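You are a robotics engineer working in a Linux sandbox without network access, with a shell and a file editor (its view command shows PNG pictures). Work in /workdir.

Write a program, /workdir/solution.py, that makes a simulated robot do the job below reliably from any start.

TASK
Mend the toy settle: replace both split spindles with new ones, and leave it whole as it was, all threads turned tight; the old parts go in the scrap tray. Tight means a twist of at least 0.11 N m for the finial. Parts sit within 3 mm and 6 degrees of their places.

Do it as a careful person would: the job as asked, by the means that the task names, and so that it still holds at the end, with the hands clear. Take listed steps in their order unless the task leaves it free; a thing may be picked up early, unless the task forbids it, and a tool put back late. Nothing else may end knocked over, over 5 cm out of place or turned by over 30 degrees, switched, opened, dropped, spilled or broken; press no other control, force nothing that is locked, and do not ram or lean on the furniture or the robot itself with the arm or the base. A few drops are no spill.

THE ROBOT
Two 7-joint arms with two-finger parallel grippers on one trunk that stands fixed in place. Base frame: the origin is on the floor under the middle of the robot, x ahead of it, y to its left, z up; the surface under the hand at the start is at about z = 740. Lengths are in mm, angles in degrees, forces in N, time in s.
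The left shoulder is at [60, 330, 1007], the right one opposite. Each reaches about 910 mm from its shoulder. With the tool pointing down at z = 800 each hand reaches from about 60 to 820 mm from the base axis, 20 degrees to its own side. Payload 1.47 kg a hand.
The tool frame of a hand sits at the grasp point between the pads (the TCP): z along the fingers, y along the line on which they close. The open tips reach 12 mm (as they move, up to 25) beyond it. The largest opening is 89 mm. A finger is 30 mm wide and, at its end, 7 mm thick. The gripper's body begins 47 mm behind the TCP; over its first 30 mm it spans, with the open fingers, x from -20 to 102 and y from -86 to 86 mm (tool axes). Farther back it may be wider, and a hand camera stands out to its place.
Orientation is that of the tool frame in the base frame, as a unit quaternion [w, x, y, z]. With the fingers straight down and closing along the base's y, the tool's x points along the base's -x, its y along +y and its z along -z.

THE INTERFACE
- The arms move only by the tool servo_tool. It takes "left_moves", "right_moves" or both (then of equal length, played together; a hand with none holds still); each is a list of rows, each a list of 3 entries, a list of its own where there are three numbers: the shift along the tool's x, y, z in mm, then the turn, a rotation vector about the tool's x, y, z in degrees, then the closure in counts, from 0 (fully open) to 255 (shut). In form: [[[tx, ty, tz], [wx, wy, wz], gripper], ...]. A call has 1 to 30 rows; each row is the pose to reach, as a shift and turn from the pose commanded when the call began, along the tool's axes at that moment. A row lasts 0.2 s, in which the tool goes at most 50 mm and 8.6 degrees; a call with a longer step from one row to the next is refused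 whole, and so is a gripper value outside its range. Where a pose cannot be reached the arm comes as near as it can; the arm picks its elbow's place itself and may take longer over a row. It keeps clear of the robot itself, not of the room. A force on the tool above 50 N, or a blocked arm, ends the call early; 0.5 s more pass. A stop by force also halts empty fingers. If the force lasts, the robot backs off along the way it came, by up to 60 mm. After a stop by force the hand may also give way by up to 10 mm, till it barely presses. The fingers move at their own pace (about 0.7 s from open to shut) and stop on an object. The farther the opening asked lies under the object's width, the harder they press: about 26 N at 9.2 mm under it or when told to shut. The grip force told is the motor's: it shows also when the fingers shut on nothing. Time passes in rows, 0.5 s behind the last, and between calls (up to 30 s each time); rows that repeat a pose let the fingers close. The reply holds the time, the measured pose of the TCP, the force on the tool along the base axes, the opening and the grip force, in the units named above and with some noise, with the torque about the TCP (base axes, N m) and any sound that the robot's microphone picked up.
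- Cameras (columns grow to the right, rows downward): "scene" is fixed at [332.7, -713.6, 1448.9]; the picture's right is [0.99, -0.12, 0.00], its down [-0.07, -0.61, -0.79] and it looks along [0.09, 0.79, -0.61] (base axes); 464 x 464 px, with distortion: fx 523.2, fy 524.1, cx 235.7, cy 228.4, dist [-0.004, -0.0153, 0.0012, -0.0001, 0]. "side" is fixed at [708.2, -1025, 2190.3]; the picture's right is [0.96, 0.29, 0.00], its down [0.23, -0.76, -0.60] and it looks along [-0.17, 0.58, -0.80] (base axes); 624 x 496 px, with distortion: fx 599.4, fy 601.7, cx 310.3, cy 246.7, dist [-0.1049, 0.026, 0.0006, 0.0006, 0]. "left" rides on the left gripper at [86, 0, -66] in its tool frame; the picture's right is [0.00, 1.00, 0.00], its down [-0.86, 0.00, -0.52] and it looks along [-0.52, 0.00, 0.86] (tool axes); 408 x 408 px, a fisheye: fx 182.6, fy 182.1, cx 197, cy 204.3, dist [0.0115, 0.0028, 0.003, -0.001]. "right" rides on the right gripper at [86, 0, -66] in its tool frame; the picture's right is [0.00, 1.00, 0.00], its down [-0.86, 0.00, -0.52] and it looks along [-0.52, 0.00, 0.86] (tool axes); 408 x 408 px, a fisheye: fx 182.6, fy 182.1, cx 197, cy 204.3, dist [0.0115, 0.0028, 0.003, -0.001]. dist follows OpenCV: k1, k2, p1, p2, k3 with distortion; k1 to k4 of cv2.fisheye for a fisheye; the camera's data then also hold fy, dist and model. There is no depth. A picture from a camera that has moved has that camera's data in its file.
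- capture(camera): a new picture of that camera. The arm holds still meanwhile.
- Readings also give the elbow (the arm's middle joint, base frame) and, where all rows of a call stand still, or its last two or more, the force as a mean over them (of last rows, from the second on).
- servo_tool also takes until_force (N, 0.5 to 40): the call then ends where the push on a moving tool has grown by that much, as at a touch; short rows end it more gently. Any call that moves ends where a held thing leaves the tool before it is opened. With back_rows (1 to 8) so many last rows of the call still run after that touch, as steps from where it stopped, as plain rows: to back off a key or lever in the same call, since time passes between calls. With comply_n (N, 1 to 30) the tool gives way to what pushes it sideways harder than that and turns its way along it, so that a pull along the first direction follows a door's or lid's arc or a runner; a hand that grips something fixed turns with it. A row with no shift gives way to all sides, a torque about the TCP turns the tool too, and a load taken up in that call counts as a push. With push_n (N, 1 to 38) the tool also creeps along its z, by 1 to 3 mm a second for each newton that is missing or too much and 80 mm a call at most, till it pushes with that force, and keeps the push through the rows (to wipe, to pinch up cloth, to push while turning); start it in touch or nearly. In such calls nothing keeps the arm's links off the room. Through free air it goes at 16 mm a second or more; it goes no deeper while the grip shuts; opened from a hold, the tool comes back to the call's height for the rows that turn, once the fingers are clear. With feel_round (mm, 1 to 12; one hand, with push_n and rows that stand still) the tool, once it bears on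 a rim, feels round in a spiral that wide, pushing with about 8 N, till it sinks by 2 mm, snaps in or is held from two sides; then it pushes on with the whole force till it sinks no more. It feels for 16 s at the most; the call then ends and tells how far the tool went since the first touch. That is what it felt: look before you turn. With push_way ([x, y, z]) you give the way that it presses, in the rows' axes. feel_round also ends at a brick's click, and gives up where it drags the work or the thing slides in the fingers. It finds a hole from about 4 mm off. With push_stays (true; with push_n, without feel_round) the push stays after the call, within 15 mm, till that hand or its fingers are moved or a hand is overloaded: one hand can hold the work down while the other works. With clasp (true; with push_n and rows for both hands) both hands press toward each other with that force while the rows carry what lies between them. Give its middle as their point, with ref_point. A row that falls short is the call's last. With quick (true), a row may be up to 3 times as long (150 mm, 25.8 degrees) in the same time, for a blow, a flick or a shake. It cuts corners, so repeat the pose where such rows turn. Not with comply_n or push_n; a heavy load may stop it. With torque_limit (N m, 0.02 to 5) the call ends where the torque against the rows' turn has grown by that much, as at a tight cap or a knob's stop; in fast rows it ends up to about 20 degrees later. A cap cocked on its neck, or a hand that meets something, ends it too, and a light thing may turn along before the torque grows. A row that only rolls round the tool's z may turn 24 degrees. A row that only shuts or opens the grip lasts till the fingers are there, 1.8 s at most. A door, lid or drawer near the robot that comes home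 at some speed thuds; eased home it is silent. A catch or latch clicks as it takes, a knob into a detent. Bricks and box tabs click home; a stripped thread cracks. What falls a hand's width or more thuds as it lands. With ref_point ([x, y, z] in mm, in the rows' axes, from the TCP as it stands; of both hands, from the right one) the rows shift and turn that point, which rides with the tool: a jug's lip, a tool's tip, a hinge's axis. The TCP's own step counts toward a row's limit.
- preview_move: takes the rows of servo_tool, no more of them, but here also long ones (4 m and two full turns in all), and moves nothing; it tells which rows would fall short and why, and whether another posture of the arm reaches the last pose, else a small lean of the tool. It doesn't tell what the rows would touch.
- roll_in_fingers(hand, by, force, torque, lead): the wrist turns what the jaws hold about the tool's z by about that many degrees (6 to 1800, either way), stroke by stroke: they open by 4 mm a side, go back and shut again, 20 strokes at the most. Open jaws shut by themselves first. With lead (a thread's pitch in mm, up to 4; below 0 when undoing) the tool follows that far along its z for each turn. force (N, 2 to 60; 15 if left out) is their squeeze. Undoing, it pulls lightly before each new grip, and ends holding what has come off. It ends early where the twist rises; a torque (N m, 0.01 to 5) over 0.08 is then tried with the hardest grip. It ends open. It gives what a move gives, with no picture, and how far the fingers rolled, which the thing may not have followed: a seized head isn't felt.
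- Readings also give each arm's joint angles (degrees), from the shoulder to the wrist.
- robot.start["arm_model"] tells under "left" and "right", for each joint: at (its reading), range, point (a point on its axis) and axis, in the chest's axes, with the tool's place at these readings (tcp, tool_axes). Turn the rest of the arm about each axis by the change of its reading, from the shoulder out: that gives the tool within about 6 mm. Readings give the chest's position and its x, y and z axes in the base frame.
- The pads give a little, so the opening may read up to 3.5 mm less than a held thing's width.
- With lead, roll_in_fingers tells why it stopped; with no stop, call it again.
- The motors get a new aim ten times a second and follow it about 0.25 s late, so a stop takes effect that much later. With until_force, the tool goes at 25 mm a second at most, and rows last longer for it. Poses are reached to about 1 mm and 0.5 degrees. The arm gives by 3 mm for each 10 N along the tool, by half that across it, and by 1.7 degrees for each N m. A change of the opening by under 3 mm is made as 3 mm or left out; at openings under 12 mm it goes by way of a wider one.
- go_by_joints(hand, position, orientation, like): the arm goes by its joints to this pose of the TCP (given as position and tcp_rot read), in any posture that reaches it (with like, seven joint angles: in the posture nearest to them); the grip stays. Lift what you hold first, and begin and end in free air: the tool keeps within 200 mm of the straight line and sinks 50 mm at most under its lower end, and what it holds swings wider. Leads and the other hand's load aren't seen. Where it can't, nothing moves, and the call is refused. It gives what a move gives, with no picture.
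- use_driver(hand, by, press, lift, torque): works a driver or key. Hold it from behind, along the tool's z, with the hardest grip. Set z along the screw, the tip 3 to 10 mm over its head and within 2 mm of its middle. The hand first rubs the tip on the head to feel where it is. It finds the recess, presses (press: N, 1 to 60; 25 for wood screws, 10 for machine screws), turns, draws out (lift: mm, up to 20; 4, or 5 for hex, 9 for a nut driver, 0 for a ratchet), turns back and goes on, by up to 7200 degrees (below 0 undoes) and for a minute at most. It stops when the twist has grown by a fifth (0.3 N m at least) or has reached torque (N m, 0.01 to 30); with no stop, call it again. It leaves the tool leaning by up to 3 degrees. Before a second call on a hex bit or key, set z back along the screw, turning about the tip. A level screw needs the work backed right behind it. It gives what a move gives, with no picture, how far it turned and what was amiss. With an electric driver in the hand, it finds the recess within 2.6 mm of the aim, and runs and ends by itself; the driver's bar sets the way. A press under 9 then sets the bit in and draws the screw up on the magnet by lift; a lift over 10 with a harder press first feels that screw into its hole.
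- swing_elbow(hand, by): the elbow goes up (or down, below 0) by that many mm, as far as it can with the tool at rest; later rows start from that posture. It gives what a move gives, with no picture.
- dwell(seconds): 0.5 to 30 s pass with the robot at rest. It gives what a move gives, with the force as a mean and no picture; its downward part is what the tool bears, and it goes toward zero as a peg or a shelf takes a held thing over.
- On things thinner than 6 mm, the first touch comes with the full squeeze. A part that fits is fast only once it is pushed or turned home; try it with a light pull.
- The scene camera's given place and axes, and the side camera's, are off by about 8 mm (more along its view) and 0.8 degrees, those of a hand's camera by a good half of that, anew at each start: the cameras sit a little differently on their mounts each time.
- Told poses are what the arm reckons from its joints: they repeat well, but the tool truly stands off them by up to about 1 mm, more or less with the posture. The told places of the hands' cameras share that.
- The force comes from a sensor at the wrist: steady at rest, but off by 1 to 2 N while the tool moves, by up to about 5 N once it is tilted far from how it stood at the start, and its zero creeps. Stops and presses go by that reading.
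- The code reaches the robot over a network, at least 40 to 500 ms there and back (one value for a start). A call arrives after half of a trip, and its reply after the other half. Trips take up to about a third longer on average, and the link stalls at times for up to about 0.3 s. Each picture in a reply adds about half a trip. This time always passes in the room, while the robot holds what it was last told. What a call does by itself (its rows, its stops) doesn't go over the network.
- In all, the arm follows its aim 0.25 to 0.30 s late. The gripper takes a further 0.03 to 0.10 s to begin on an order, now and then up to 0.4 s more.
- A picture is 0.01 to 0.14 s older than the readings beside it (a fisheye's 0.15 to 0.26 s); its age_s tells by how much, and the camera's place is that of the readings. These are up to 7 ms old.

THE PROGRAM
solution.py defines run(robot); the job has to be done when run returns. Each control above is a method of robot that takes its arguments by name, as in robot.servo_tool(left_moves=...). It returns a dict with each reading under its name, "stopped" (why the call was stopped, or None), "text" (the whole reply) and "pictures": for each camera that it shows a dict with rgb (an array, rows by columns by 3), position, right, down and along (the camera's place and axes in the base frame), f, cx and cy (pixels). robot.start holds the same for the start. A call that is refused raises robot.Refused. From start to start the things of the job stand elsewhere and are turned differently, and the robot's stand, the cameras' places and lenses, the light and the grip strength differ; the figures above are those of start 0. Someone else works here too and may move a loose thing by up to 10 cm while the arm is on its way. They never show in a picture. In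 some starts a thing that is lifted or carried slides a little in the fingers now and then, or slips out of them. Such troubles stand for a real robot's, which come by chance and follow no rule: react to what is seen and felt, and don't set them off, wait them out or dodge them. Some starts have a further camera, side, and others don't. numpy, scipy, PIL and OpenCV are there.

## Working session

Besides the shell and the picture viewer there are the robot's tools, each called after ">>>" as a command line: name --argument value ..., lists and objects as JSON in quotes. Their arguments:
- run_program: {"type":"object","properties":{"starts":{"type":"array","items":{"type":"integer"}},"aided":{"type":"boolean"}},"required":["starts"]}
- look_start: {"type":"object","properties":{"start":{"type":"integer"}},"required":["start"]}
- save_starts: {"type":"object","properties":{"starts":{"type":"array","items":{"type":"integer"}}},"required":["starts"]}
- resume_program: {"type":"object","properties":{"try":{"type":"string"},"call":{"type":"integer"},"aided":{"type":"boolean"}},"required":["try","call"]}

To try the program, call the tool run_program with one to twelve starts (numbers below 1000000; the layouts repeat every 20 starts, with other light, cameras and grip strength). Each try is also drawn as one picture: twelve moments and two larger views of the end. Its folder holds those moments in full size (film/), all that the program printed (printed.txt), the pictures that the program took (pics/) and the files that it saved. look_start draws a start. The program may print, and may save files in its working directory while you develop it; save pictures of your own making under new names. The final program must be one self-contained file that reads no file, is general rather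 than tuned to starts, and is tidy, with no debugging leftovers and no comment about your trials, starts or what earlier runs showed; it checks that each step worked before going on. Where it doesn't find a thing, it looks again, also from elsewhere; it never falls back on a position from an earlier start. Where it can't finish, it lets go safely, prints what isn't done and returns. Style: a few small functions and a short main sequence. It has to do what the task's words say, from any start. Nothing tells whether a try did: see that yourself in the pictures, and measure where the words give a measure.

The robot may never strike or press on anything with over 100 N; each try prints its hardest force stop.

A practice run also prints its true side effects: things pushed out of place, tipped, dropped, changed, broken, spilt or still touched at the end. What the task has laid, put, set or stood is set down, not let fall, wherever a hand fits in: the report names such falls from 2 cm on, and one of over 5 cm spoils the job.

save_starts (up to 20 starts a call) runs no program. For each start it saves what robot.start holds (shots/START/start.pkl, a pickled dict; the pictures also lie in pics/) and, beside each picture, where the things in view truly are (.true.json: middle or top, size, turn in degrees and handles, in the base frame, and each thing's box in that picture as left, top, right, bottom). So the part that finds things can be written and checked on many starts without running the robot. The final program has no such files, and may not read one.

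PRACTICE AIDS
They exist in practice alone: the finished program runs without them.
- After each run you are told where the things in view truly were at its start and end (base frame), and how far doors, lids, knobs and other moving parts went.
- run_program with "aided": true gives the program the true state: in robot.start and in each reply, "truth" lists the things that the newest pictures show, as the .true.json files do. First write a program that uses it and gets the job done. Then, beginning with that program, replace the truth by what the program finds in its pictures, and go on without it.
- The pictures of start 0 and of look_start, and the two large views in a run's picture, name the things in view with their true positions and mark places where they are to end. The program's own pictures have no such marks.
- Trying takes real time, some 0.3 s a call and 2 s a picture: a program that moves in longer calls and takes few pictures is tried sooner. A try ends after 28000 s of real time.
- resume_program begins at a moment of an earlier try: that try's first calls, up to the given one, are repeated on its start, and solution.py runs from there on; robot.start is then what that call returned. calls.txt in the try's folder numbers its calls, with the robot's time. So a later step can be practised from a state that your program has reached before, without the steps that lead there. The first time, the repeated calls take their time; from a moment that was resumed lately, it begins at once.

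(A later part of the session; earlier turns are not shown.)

```bash
cd /workdir/dev; ls -la; wc -l motion.py vision.py task.py debug.py wrap.py; cat mk.sh; cat motion.py
```

```text
total 424
drwxr-xr-x 2 agent agent  4096 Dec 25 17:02 .
drwxr-xr-x 8 agent agent  4096 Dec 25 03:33 ..
-rw-r--r-- 1 agent agent  1603 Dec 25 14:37 bench.py
-rw-r--r-- 1 agent agent  1581 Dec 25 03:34 cam.py
-rw-r--r-- 1 agent agent  3757 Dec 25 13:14 debug.py
-rw-r--r-- 1 agent agent  1002 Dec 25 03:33 e1.py
-rw-r--r-- 1 agent agent   924 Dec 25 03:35 e2.py
-rw-r--r-- 1 agent agent  1220 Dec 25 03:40 e3.py
-rw-r--r-- 1 agent agent  1596 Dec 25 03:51 e4.py
-rw-r--r-- 1 agent agent  1955 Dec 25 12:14 e5.py
-rw-r--r-- 1 agent agent  7607 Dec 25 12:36 e6.py
-rw-r--r-- 1 agent agent  6669 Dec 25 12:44 e7.py
-rw-r--r-- 1 agent agent   879 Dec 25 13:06 e8.py
-rw-r--r-- 1 agent agent   768 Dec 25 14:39 e9.py
-rw-r--r-- 1 agent agent   702 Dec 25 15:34 elb.py
-rw-r--r-- 1 agent agent  1465 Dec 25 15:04 held.py
-rw-r--r-- 1 agent agent   859 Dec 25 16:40 inject.py
-rw-r--r-- 1 agent agent  1865 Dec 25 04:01 kin.py
-rw-r--r-- 1 agent agent   453 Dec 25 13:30 lg.py
-rw-r--r-- 1 agent agent  2585 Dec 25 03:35 lib0.py
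-rw-r--r-- 1 agent agent  4473 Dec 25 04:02 lib1.py
-rw-r--r-- 1 agent agent   425 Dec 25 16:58 lost.py
-rw-r--r-- 1 agent agent   300 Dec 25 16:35 m1.py
-rw-r--r-- 1 agent agent   434 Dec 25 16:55 m2.py
-rw-r--r-- 1 agent agent  1331 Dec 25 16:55 m3.py
-rw-r--r-- 1 agent agent   978 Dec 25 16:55 m4.py
-rw-r--r-- 1 agent agent   369 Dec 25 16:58 m5.py
-rw-r--r-- 1 agent agent  1005 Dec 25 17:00 m6.py
-rw-r--r-- 1 agent agent  1445 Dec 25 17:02 m7.py
-rw-r--r-- 1 agent agent   949 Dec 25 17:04 m8.py
-rwxr-xr-x 1 agent agent   162 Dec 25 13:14 mk.sh
-rw-r--r-- 1 agent agent   705 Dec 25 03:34 mont.py
-rw-r--r-- 1 agent agent 10304 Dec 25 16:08 motion.py
-rw-r--r-- 1 agent agent  8015 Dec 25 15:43 motion_v2.py
-rw-r--r-- 1 agent agent 10304 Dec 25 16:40 motion_v3.py
-rw-r--r-- 1 agent agent  1405 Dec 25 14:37 p1.py
-rw-r--r-- 1 agent agent   699 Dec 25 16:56 slips.py
-rw-r--r-- 1 agent agent  1223 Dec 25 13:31 st.py
-rw-r--r-- 1 agent agent  1289 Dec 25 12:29 st1.py
-rw-r--r-- 1 agent agent   675 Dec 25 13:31 state.py
-rw-r--r-- 1 agent agent   446 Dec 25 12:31 t1.py
-rw-r--r-- 1 agent agent   749 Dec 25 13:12 t10.py
-rw-r--r-- 1 agent agent   285 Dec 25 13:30 t11.py
-rw-r--r-- 1 agent agent   305 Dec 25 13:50 t12.py
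-rw-r--r-- 1 agent agent   550 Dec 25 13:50 t13.py
-rw-r--r-- 1 agent agent  1349 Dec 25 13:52 t14.py
-rw-r--r-- 1 agent agent   565 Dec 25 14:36 t15.py
-rw-r--r-- 1 agent agent  1743 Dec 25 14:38 t16.py
-rw-r--r-- 1 agent agent   622 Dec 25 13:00 t2.py
-rw-r--r-- 1 agent agent   492 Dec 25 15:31 t20.py
-rw-r--r-- 1 agent agent   679 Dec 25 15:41 t21.py
-rw-r--r-- 1 agent agent   664 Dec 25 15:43 t22.py
-rw-r--r-- 1 agent agent   827 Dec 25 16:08 t23.py
-rw-r--r-- 1 agent agent   873 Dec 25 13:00 t3.py
-rw-r--r-- 1 agent agent  1689 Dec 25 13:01 t4.py
-rw-r--r-- 1 agent agent   996 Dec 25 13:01 t5.py
-rw-r--r-- 1 agent agent  1506 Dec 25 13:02 t6.py
-rw-r--r-- 1 agent agent   705 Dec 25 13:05 t7.py
-rw-r--r-- 1 agent agent   351 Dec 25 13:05 t8.py
-rw-r--r-- 1 agent agent   241 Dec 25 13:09 t9.py
-rw-r--r-- 1 agent agent 18911 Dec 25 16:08 task.py
-rw-r--r-- 1 agent agent 15189 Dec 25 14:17 task_v1.py
-rw-r--r-- 1 agent agent 16506 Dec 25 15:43 task_v2.py
-rw-r--r-- 1 agent agent 18911 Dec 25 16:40 task_v3.py
-rw-r--r-- 1 agent agent  1099 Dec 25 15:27 tq.py
-rw-r--r-- 1 agent agent 16815 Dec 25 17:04 vision.py
-rw-r--r-- 1 agent agent 12791 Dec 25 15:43 vision_v2.py
-rw-r--r-- 1 agent agent 12709 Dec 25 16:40 vision_v3.py
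-rw-r--r-- 1 agent agent  3335 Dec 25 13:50 vt.py
-rw-r--r-- 1 agent agent  1325 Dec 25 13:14 wrap.py
-rw-r--r-- 1 agent agent  2971 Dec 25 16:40 x.py
-rw-r--r-- 1 agent agent  1048 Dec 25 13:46 x1.py
-rw-r--r-- 1 agent agent  2112 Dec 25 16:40 x2.py
  255 motion.py
  308 vision.py
  447 task.py
   54 debug.py
   27 wrap.py
 1091 total
#!/bin/sh
cd /workdir/dev; cat motion.py vision.py task.py debug.py wrap.py $1 > ../solution.py; python3 -c "import ast;ast.parse(open('../solution.py').read())"
import numpy as np, cv2
from scipy.ndimage import gaussian_filter1d
from scipy.optimize import least_squares
from scipy.spatial.transform import Rotation

DOWN = np.diag([-1.0, 1.0, -1.0])
UP = np.array([0.0, 0.0, 1.0])
NO = (0, 0, 0)
SHUT = 255
CARRY = 1055.0


class Trouble(Exception):
    """A step did not work out."""


class Lost(Trouble):
    """A part has left the fingers."""


def vec(*a):
    return np.array(a, float)


def unit(a):
    return a / (np.linalg.norm(a, axis=-1, keepdims=True) + 1e-12)


def turn(rotvec):
    """Rotation matrix of a rotation vector in degrees."""
    return Rotation.from_rotvec(np.radians(rotvec)).as_matrix()


def turn_of(matrix):
    return np.degrees(Rotation.from_matrix(matrix).as_rotvec())


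def heading(matrix):
    return np.degrees(np.arctan2(matrix[1, 0], matrix[0, 0]))


def wrap(angle, period=360.0):
    return (angle + period / 2) % period - period / 2


def compose(outer, inner):
    """Poses are (place, axes)."""
    return outer[0] + outer[1] @ inner[0], outer[1] @ inner[1]


def inverse(pose):
    return -pose[1].T @ pose[0], pose[1].T


def told_frame(picture):
    axes = np.array([picture["right"], picture["down"], picture["along"]], float).T
    return vec(*picture["position"]), Rotation.from_matrix(axes).as_matrix()


def attitude(yaw, pitch=0.0):
    """Fingers down; at yaw 0 the camera is on the robot's side; pitch leans the fingers away from it."""
    return turn([0, 0, yaw]) @ turn([0, -pitch, 0]) @ DOWN


def lean_and_yaw(matrix):
    axis = np.cross(-UP, matrix[:, 2])
    size = np.linalg.norm(axis)
    lean = axis / (size + 1e-12) * np.degrees(np.arctan2(size, -matrix[2, 2]))
    return lean, heading(turn(-lean) @ matrix @ DOWN)


class Hand:
    """One arm: its readings, its commanded pose and its moves in the base frame."""

    def __init__(self, robot, side):
        self.robot, self.side = robot, side
        self.sign = 1 if side == "left" else -1
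        self.model, self.chest = robot.start["arm_model"][side], vec(*robot.start["chest position"])
        self.shoulder = self.chest + self.model["point"][0]
        self.reply = robot.start
        self.aim = self.pose()
        self.closure, self.load, self.held = 0, None, None
        self.mount = np.zeros(6)
        self.camera = compose(inverse(self.aim), told_frame(robot.start["pictures"][side]))

    def read(self, name):
        return self.reply[f"{self.side}_{name}"]

    def pose(self):
        w, x, y, z = self.read("tcp_rot")
        return vec(*self.read("position")), Rotation.from_quat([x, y, z, w]).as_matrix()

    def yaw(self):
        """The tool's yaw, counted through the wrist's whole range."""
        j = self.read("joint angles")
        rough = j[6] + 180 - j[0] - j[2] * np.cos(np.radians(j[1])) + j[4] * np.cos(np.radians(j[5]))
        return self.sign * rough + wrap(lean_and_yaw(self.aim[1])[1] - self.sign * rough)

    def bearing(self, point):
        return np.degrees(np.arctan2(point[1] - self.shoulder[1], point[0] - self.shoulder[0]))

    def pose_at(self, angles):
        model, pose = self.model, (self.chest, np.eye(3))
        for point, axis, change in zip(model["point"], model["axis"], angles - vec(*model["at"])):
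            spin = turn(vec(*axis) * change)
            pose = compose(pose, (point - spin @ point, spin))
        return compose(pose, (model["tcp"], np.transpose(model["tool_axes"])))

    def posture(self, place, axes):
        """The joint angles for a pose with the elbow up, or None if it is out of reach."""
        def miss(angles):
            now, now_axes = self.pose_at(angles)
            return np.r_[now - place, 5 * turn_of(now_axes.T @ axes), 0.01 * angles[2]]

        first = -self.sign * self.bearing(place)
        last = wrap(self.sign * lean_and_yaw(axes)[1] - 180 + first)
        low, high = np.transpose(self.model["range"]) + vec(5, -5)[:, None]
        guess = np.clip((first, 0, 0, 100, 0, 80, last), low + 1, high - 1)
        found = least_squares(miss, guess, bounds=(low, high), max_nfev=40)
        return found.x if found.cost < 0.5 else None

    def servo(self, rows, **options):
        """Plays rows of (shift, turn[, closure]); returns why it stopped, or None."""
        rows = [[[float(v) for v in r[0]], [float(v) for v in r[1]], int(r[2] if len(r) > 2 else self.closure)]
                for r in rows]
        self.reply = self.robot.servo_tool(**{f"{self.side}_moves": rows}, **options)
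        self.closure = rows[-1][2]
        place, axes = self.aim
        place, axes = place + axes @ rows[-1][0], axes @ turn(rows[-1][1])
        now, now_axes = self.pose()
        miss = turn_of(axes.T @ now_axes)
        if self.reply["stopped"] or "push_n" in options or np.linalg.norm(now - place) > 3 or np.linalg.norm(miss) > 2:
            self.aim = now, now_axes
        else:
            self.aim = (place + now) / 2, axes @ turn(miss / 2)
        self.check_load()
        return self.reply["stopped"]

    def check_load(self):
        if self.load and self.read("gripper_width") < self.load - 5:
            self.load = None
            raise Lost(f"a part slipped out of the {self.side} hand")

    def roll(self, angle):
        count = min(int(np.ceil(abs(angle) / (12 if self.load else 23.5))), 30)
        return self.servo([((0, 0, 0), (0, 0, angle * i / count)) for i in range(1, count + 1)])

    def rows_to(self, place, axes, step):
        start, start_axes = self.aim
        shift, change = start_axes.T @ (place - start), turn_of(start_axes.T @ axes)
        count = int(np.ceil(max(np.linalg.norm(shift) / step, np.linalg.norm(change) / 8, 1)))
        shares = np.linspace(0, 1, min(count, 30) + 1)[1:]
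        if self.load and step > 10:
            shares = (1 - np.cos(np.linspace(0, np.pi, min(3 * count, 30) + 1)[1:])) / 2
        return [(shift * share, change * share) for share in shares]

    def go(self, place, axes=None, step=45, within=3.0):
        """Goes straight to a pose, rolling the way that the wrist's range allows, and checks the arrival."""
        place = vec(*place)
        axes = self.aim[1] if axes is None else axes
        bearing = self.bearing(place)
        spin = bearing + self.sign * (self.sign * (lean_and_yaw(axes)[1] - bearing) % 360) - self.yaw()
        stopped = None
        if abs(spin) > 25:
            stopped = self.roll(-spin)
            self.raise_elbow()
        for _ in range(4):
            stopped = stopped or self.servo(self.rows_to(place, axes, step))
            if stopped:
                raise Trouble(f"the {self.side} hand was stopped on its way: {stopped}")
            now, now_axes = self.pose()
            miss, skew = np.linalg.norm(now - place), np.linalg.norm(turn_of(now_axes.T @ axes))
            if miss < within and skew < within * 0.7:
                return
        raise Trouble(f"the {self.side} hand did not reach {np.round(place)}")

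    def shift(self, by, **options):
        self.go(self.aim[0] + by, **options)

    def travel(self, place, axes=None):
        """Goes up, across and down; an empty hand crosses high and by its joints, which sets its posture right."""
        place, axes = vec(*place), self.aim[1] if axes is None else axes
        far = np.linalg.norm((place - self.aim[0])[:2]) > 40 or np.linalg.norm(turn_of(axes.T @ self.aim[1])) > 25
        by_joints = far and not self.load
        level = max(CARRY if by_joints else min(self.aim[0][2], CARRY), place[2])
        if level > self.aim[0][2] + 5:
            self.go((*self.aim[0][:2], level), within=20)
        if not (by_joints and self.unfold(vec(*place[:2], level), axes)) and level > place[2] + 5:
            self.go((*place[:2], level), axes, within=20)
        self.go(place, axes)
        self.raise_elbow()

    def unfold(self, place, axes):
        """Goes to a pose by the joints; False if it can't."""
        like = self.posture(place, axes)
        if like is None:
            return False
        x, y, z, w = Rotation.from_matrix(axes).as_quat().tolist()
        try:
            self.reply = self.robot.go_by_joints(hand=self.side, position=place.tolist(), orientation=[w, x, y, z],
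                                                 like=like.tolist())
        except self.robot.Refused:
            return False
        self.aim = self.pose()
        return not self.reply["stopped"]

    def holding(self, place, axes):
        """The tool's pose that puts the held part at this pose."""
        return compose((place, axes), inverse(self.held))

    def raise_elbow(self):
        """Keeps the elbow from straying out to the side, where the room may end."""
        wrist = self.aim[0] - 250 * self.aim[1][:, 2]
        if abs(unit(np.cross(UP, wrist - self.shoulder)) @ (self.read("elbow") - self.shoulder)) > 80:
            self.reply = self.robot.swing_elbow(hand=self.side, by=150)

    def ease(self, place, axes=None):
        """Goes slowly to a pose where nothing should be in the way."""
        axes = self.aim[1] if axes is None else axes
        if self.servo(self.rows_to(place, axes, 5), until_force=5):
            raise Trouble(f"the {self.side} hand was stopped: {self.reply['stopped']}")
        if np.linalg.norm(self.pose()[0] - place) > 1.3:
            self.go(place, axes)

    def touch(self, by, force=3.0, step=2.0):
        """Moves by this much at most; True if it met something."""
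        return bool(self.servo(self.rows_to(self.aim[0] + by, self.aim[1], step), until_force=force))

    def press(self, force):
        self.servo([(NO, NO)] * 4, push_n=force)

    def height(self):
        return self.read("position")[2]

    def rest(self):
        """Stands still for a moment; returns the upward force on the tool."""
        self.reply = self.robot.dwell(seconds=0.5)
        self.check_load()
        return self.read("ft_force")[2]

    def look(self):
        self.rest()
        return View(self, self.robot.capture(camera=self.side)["pictures"][self.side])

    def open(self, width):
        self.load = None
        self.servo([((0, 0, 0), (0, 0, 0), closure_for(width))])

    def shut(self):
        self.servo([((0, 0, 0), (0, 0, 0), SHUT)] * 2)
        return self.read("gripper_width")


def closure_for(width):
    return int(np.clip(round((88.9 - width) / 0.3486), 0, SHUT))
```

```bash
cd /workdir/dev; cat vision.py
```

```text
# ---------------------------------------------------------------- shapes

class Prism:
    """An upright block with rounded corners (front radius, back radius); top may be a function of y."""

    def __init__(self, paint, depth, length, radii, bottom, top, at=(0, 0, 0)):
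        self.paint, self.at, self.bottom = paint, vec(*at), bottom
        ring = []
        for quarter, (sx, sy) in enumerate(((1, 1), (-1, 1), (-1, -1), (1, -1))):
            radius = radii[sx > 0]
            for angle in np.radians(quarter * 90 + np.linspace(0, 90, 7)):
                ring.append((sx * (depth / 2 - radius) + radius * np.cos(angle),
                             sy * (length / 2 - radius) + radius * np.sin(angle)))
        ring = np.array(ring + ring[:1])
        run = np.r_[0, np.cumsum(np.linalg.norm(np.diff(ring, axis=0), axis=1))]
        marks = np.arange(1, run[-1] - 1, 2.0)

        def rim(s):
            x, y = np.interp(s, run, ring[:, 0]), np.interp(s, run, ring[:, 1])
            return np.c_[x, y, top(y) if callable(top) else np.full(len(s), top)]

        self.rim, self.along = rim(marks), unit(rim(marks + 0.3) - rim(marks - 0.3))

    def outline(self, eye):
        """Silhouette points and their outward normals, as seen from an eye."""
        side = unit(np.cross(self.along, UP))
        top, foot = np.cross(side, self.along), self.rim * (1, 1, 0) + self.bottom * UP
        side_shows, top_shows = (np.sum(normal * (eye - self.rim), axis=1) > 0 for normal in (side, top))
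        upper, lower = side_shows != top_shows, side_shows != (eye[2] < self.bottom)
        edges = [(self.rim[upper], self.along[upper], (side + top)[upper]),
                 (foot[lower], self.along[lower] * (1, 1, 0), (side - UP)[lower])]
        for i in np.flatnonzero(side_shows != np.roll(side_shows, 1)):
            corner = foot[i] + (foot[i - 1] - foot[i]) / 2 + np.arange(2, self.rim[i, 2] - self.bottom - 1, 2)[:, None] * UP
            edges.append((corner, 0 * corner + UP, 0 * corner + side[i] + side[i - 1]))
        points, along, outward = (np.vstack(column) for column in zip(*edges))
        normals = unit(np.cross(along, eye - points))
        return points, normals * np.sign(np.sum(normals * outward, axis=1, keepdims=True))


class Seat(Prism):
    """Seen aslant, the lower edges of its ends and back run together with the legs and stretchers."""

    def outline(self, eye):
        points, normals = super().outline(eye)
        keep = (points[:, 2] > self.bottom + 10) | (points[:, 0] < -45) | (np.abs(normals[:, 2]) < 0.27)
        return points[keep], normals[keep]


class Lathe:
    """A turned part, from its profile of (height, radius)."""

    def __init__(self, paint, profile, at=(0, 0, 0)):
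        self.paint, self.at = paint, vec(*at)
        self.profile = np.array(profile, float)
        run = np.r_[0, np.cumsum(np.linalg.norm(np.diff(self.profile, axis=0), axis=1))]
        marks = np.arange(0, run[-1], 0.02)
        z, r = (gaussian_filter1d(np.interp(marks, run, self.profile[:, i]), 15) for i in (0, 1))
        self.z, self.r, self.slope = z, r, unit(np.c_[np.gradient(z), -np.gradient(r)])

    def outline(self, eye):
        away, towards = np.hypot(eye[0], eye[1]) + 1e-6, np.arctan2(eye[1], eye[0])
        cosine = (self.slope[:, 0] * self.r - self.slope[:, 1] * (eye[2] - self.z)) / (self.slope[:, 0] * away + 1e-9)
        keep = np.flatnonzero(np.abs(cosine) < 1)
        if len(keep) == 0:
            return np.zeros((0, 3)), np.zeros((0, 3))
        side = np.arccos(cosine[keep])
        run = np.r_[0, np.cumsum(np.hypot(np.diff(self.z[keep]), np.diff(side) * self.r[keep][1:]))]
        picks = np.unique(run.astype(int), return_index=True)[1]
        keep, angle = np.tile(keep[picks], 2), np.r_[towards + side[picks], towards - side[picks]]
        radial = np.c_[np.cos(angle), np.sin(angle), 0 * angle]
        points = radial * self.r[keep, None] + UP * self.z[keep, None]
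        normals = radial * self.slope[keep, :1] + UP * self.slope[keep, 1:]
        ray = points[:, None] + unit(eye - points)[:, None] * np.linspace(-90, 90, 121)[:, None]
        body = np.interp(ray[..., 2], self.profile[:, 0], self.profile[:, 1], left=0, right=0)
        clear = np.all(np.hypot(ray[..., 0], ray[..., 1]) > body - 0.3, axis=1)
        return points[clear], normals[clear]


class Hole:
    """The mouth of a hole in a green face that looks up (1) or down (-1)."""

    def __init__(self, radius, at, facing=1):
        angle = np.linspace(0, 2 * np.pi, 24, endpoint=False)
        self.paint, self.at, self.axis = "bare", vec(*at), facing * UP
        self.rim = radius * np.c_[np.cos(angle), np.sin(angle), 0 * angle]

    def outline(self, eye):
        rim = self.rim if unit(eye) @ self.axis > 0.4 else self.rim[:0]
        return rim, unit(np.cross(np.cross(self.axis, rim), eye - rim))


def rail_top(y):
    return 26 + 7 * (1 + np.cos(np.pi * np.clip(y / 95, -1, 1)))


TABLE = 740.0
SEAT_TOP, RAIL_FOOT, FINIAL_FOOT, STUD_TOP = 88.0, 168.0, 194.0, 203.0
BACK, POST, HOLES = 36.0, 108.0, (-72.0, -36.0, 0.0, 36.0, 72.0)
TENON, SPINDLE_LENGTH = 15.0, 109.0
SEAT = [Seat("green", 110, 250, (20, 6), 68, SEAT_TOP)]
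RAIL = [Prism("green", 24, 250, (0.1, 0.1), 0, rail_top)]
SETTLE = SEAT + [Prism("green", 24, 250, (0.1, 0.1), 0, rail_top, at=(BACK, 0, RAIL_FOOT))]
LOOSE_RAIL = RAIL + [Hole(4.5, (0, y, 26)) for y in (-POST, POST)] + [Hole(4.5, (0, y, 0), -1) for y in (-POST, *HOLES, POST)]
BLOCK = [Prism("wood", 55.2, 109.2, (3, 3), 0.5, 25.6)]
TRAY = [Prism("red", 159.4, 99.4, (7, 7), 0, 30)]
PEG = [(0, 0), (0.01, 1.5), (5, 4), (TENON, 4)]
TURNING = [(15.01, 7.2), (17, 7.2), (21, 5), (24.5, 7.3), (28, 5.5), (40, 6.9), (48, 7.4), (54.5, 7.45)]


def spindle_shape(paint):
    def mirrored(profile):
        return [(SPINDLE_LENGTH - z, r) for z, r in profile[::-1]]
    return [Lathe("tan", PEG), Lathe(paint, TURNING + mirrored(TURNING)[1:]), Lathe("tan", mirrored(PEG))]


KNOB = [(0, 0), (0.01, 11.2), (3, 11.2), (6, 7.5), (9, 7.5), (13, 12.5), (24, 12.5), (31.99, 3), (32, 0)]
FINIAL = [Lathe("bare", KNOB)]


# ---------------------------------------------------------------- pictures

class View:
    """One picture of a hand's camera, with its colours told relative to the table's."""

    def __init__(self, hand, picture):
        self.hand, self.picture = hand, picture
        self.tool = hand.pose()[0], told_frame(picture)[1] @ hand.camera[1].T
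        rgb = picture["rgb"].astype(np.float32)
        self.rgb = rgb / table_colour(rgb)
        smooth = cv2.GaussianBlur(self.rgb, (0, 0), 0.7) + 0.02
        red, blue = np.log(smooth[..., 0] / smooth[..., 1]), np.log(smooth[..., 2] / smooth[..., 1])
        light = smooth.mean(axis=2)
        broad = cv2.morphologyEx(light, cv2.MORPH_OPEN, cv2.getStructuringElement(cv2.MORPH_ELLIPSE, (27, 27)))
        self.paints = {name: mask.astype(np.float32) for name, mask in {
            "green": (red < -0.2) & (blue < -0.04) & (blue > 1.3 * red) & (light > 0.12),
            "red": (red > 0.55) & (blue > -0.3) & (light > 0.1),
            "wood": (red > 0.11) & (red < 0.5) & (blue < -0.2) & (blue > -0.7) & (light > 0.3),
            "tan": (red > 0.11) & (red < 0.45) & (blue < -0.12) & (light > 0.15),
            "brown": (red > 0.2) & (red < 0.45) & (blue < -0.12) & (light > 0.15) & (light < 0.62),
            "cream": (red > -0.1) & (red < 0.11) & (blue > -0.3) & (light > 0.45) & (light > 1.15 * broad)}.items()}
        self.paints["bare"] = 1 - self.paints["green"]

    def frame(self):
        return compose(compose(self.tool, self.hand.camera), (self.hand.mount[:3], turn(self.hand.mount[3:])))

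    def pixels(self, points):
        p, (eye, axes) = self.picture, self.frame()
        x, y, z = np.moveaxis((points - eye) @ axes, -1, 0)
        radius = np.hypot(x, y) + 1e-9
        angle = np.arctan2(radius, z)
        scale = angle * np.polyval([*p["dist"][3::-1], 1], angle ** 2) / radius
        scale = np.where(angle < np.radians(62), scale, 1e6)
        return (p["cx"] + p["f"] * x * scale).astype(np.float32), (p["cy"] + p["fy"] * y * scale).astype(np.float32)

    def sample(self, image, points):
        """The image's values at a 2-d array of points in the room; NaN outside the picture."""
        return cv2.remap(image, *self.pixels(points), cv2.INTER_LINEAR, borderValue=(np.nan,) * 3)

    def edges(self, paint, points, normals, reach):
        """For each silhouette point: how many pixels outward the paint's edge lies, and how clear it is."""
        steps = np.arange(-reach - 3, reach + 3.1, 0.5)
        pixel = np.linalg.norm(points - self.frame()[0], axis=1) / self.picture["f"]
        lines = points[:, None] + (normals * pixel[:, None])[:, None] * steps[:, None]
        rgb, painted = self.sample(self.rgb, lines), self.sample(self.paints[paint], lines)
        seen = ~np.isnan(painted).any(axis=1)
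        rgb, painted = gaussian_filter1d(np.nan_to_num(rgb), 1.2, axis=1), np.nan_to_num(painted)
        slope = rgb[:, 7:-5] - rgb[:, 5:-7]
        level = slope.mean(axis=2)
        strength = np.sqrt(level ** 2 + 6 * np.sum((slope - level[..., None]) ** 2, axis=2))
        fitting = painted[:, 2:-10] * (1 - np.minimum(painted[:, 10:-2], painted[:, 12:])) * seen[:, None]
        peak = np.zeros_like(strength)
        peak[:, 1:-1] = (strength[:, 1:-1] >= strength[:, :-2]) & (strength[:, 1:-1] > strength[:, 2:])
        score = peak * fitting * np.sqrt(np.minimum(strength / 0.12, 1)) * (1 - 0.3 * np.abs(steps[6:-6]) / reach)
        rows, best = np.arange(len(points)), np.clip(score.argmax(axis=1), 1, score.shape[1] - 2)
        before, at, after = (strength[rows, best + i] for i in (-1, 0, 1))
        offset = steps[6:-6][best] + 0.25 * np.clip((before - after) / (before - 2 * at + after - 1e-9), -1, 1)
        return offset, score[rows, best] > 0.36, seen


def table_colour(rgb):
    """The commonest bright and nearly grey colour in the upper part of a hand's picture."""
    pixels = cv2.blur(rgb, (3, 3))[:280:3, ::3].reshape(-1, 3) + 1
    tint = np.log(pixels[:, [0, 2]] / pixels[:, 1:2])
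    chosen = (pixels[:, 1] > 70) & (pixels.max(axis=1) < 252) & (np.abs(tint - (0.05, -0.13)).max(axis=1) < 0.2)
    if chosen.sum() < 100:
        return vec(200, 190, 165).astype(np.float32)
    for width in (0.1, 0.05):
        chosen &= np.abs(tint - np.median(tint[chosen], axis=0)).max(axis=1) < width
    light = np.percentile(pixels[chosen, 1], 70)
    red, blue = np.exp(np.median(tint[chosen], axis=0))
    return (light * vec(red, 1, blue)).astype(np.float32)


def equations(view, shape, pose, reach):
    """Edge offsets in pixels, and how a move of the body or of the camera would change the silhouette."""
    (place, axes), (eye, camera) = pose, view.frame()
    rows, count = [], 0
    for part in shape:
        points, normals = part.outline(axes.T @ (eye - place) - part.at)
        if len(points) == 0:
            continue
        points = points + part.at
        room, outward = place + points @ axes.T, normals @ axes.T
        offset, found, seen = view.edges(part.paint, room, outward, reach)
        gain = view.picture["f"] / np.linalg.norm(room - eye, axis=1, keepdims=True)
        ray, across = (room - eye) @ camera, outward @ camera
        rows.append(np.c_[offset, gain * normals, gain * np.radians(np.cross(points, normals)),
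                          -gain * across, gain * np.radians(np.cross(across, ray))][found])
        count += seen.sum()
    return (np.vstack(rows) if rows else np.zeros((0, 13))), count


def fit(shape, pose, views, slack, reaches=(7, 5, 3, 2, 2), calibrate=False):
    """Lays a shape's silhouette on the pictures' edges.

    slack is the expected error of the pose: shifts and turns along the body's axes, 0 for what is known.
    Returns the pose and the share of the silhouette that the pictures bear out.
    """
    moved = np.zeros(6)
    hand = views[0].hand
    spread = np.r_[slack, vec(4, 4, 7, 0.5, 0.5, 0.5) * calibrate] + 1e-6
    for reach in reaches:
        found = [equations(view, shape, pose, reach) for view in views]
        rows = np.vstack([f[0] for f in found])
        if len(rows) < 8:
            return pose, 0.0
        offset, slopes, left = rows[:, 0], rows[:, 1:] * spread, rows[:, 0]
        prior = np.r_[moved, hand.mount * calibrate] / spread
        for scale in reach * vec(1, 0.6, 0.4, 0.25, 0.2):
            weighted = slopes.T / (1 + (left / scale) ** 2) ** 2
            change = np.linalg.solve(weighted @ slopes + np.eye(12), weighted @ offset - prior)
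            left = offset - slopes @ change
        change *= spread
        moved += change[:6]
        hand.mount = hand.mount + change[6:]
        pose = pose[0] + pose[1] @ change[:3], pose[1] @ turn(change[3:6])
    borne = np.abs(left) < 0.8
    directions = (unit(rows[borne, 1:4]) @ pose[1].T)[:, :2]
    if np.linalg.eigvalsh(directions.T @ directions)[0] < 3:
        return pose, 0.0
    return pose, borne.sum() / sum(f[1] for f in found)


def candidates(views, patches, height, around, span, yaws, count=4):
    """Poses on the table where these patches show at this height; of several pictures, two have to agree.

    A patch is a rectangle of one paint: (paint, width, length, place along the thing).
    """
    cell = 2.5
    half = int(max(np.hypot(width, length) / 2 + abs(along) + 15 for _, width, length, along in patches) / cell)
    grid = np.arange(-span - half * cell, span + half * cell, cell)
    x, y = np.meshgrid(around[0] + grid, around[1] + grid, indexing="ij")
    level = np.dstack([x, y, 0 * x + TABLE + height])
    plans = {paint: np.nan_to_num(np.dstack([view.sample(view.paints[paint], level) for view in views]))
             for paint, *_ in patches}
    u, v = np.mgrid[-half:half + 1, -half:half + 1] * cell
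    scores = []
    for yaw in yaws:
        local, score = (np.dstack([u, v, 0 * u]) @ turn([0, 0, yaw]))[..., :2], 1
        for paint, width, length, along in patches:
            beyond = np.max(np.abs(local - (0, along)) - (width / 2, length / 2), axis=2)
            inside, ring = beyond < -1, (beyond > 3) & (beyond < 15)
            match = cv2.filter2D(plans[paint], -1, inside / inside.sum() - 0.7 * ring / ring.sum(),
                                 borderType=cv2.BORDER_CONSTANT)
            score *= np.maximum(match, 0) ** (1 / len(patches))
        scores.append(np.sort(np.atleast_3d(score), axis=2)[..., -min(2, len(views))])
    best, which = np.max(scores, axis=0), np.argmax(scores, axis=0)
    poses = []
    for _ in range(count):
        i = np.unravel_index(best.argmax(), best.shape)
        if best[i] < 0.3:
            break
        poses.append((vec(x[i], y[i], TABLE), turn([0, 0, yaws[which[i]]])))
        best[np.hypot(x - x[i], y - y[i]) < 25] = 0
    return poses


class Part:
    """A loose part of the settle: how it looks from above, and the poses in which it may come to rest."""

    def __init__(self, name, shape, middle, patches, height, rests):
        self.name, self.shape, self.middle, self.patches, self.height = name, shape, vec(*middle), patches, height
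        self.rests = [(level * UP - turn(rotvec) @ self.middle, turn(rotvec)) for level, rotvec in rests]

    def sightings(self, views, around, levels=(0,)):
        """The poses in which the pictures show such a part, with the share that they bear out, the best first."""
        found = []
        for level in levels:
            for place, axes in candidates(views, self.patches, level + self.height, around, 290, np.arange(0, 180, 6)):
                fits = []
                for rest in self.rests:
                    for free in (0, 1):
                        slack = (np.abs(rest[1].T) @ [(6, 10 * free), (6, 10 * free), (8 * free, 10)]).T.ravel()
                        pose, share = fit(self.shape, compose((place + level * UP, axes), rest), views, slack, (4, 3, 2, 2))
                        fits.append((pose, share * (1 - 0.2 * free)))
                found.append(max(fits, key=lambda result: result[1]))
        return sorted(found, key=lambda result: -result[1])


TENONS = [("tan", 9, 15, along) for along in (-46, 46)]
OLD_SPINDLE = Part("split spindle", spindle_shape("tan"), (0, 0, 54.5), [("brown", 14, 76, 0)] + TENONS, 7.4, [(7.4, (90, 0, 0))])
NEW_SPINDLE = Part("new spindle", spindle_shape("cream"), (0, 0, 54.5), [("cream", 14, 76, 0)] + TENONS, 7.4, [(7.4, (90, 0, 0))])
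STRAY_RAIL = Part("rail", LOOSE_RAIL, (0, 0, 20), [("green", 30, 250, 0)], 20,
                  [(20, NO), (12, (0, 90, 0)), (12, (0, -90, 0)), (20, (0, 180, 0))])
STRAY_FINIAL = Part("finial", [Lathe("cream", KNOB)], (0, 0, 18), [("cream", 24, 24, 0)], 16,
                    [(18, NO)] + [(12.5, (90 * np.cos(a), 90 * np.sin(a), 0)) for a in np.arange(4) * np.pi / 2])
```

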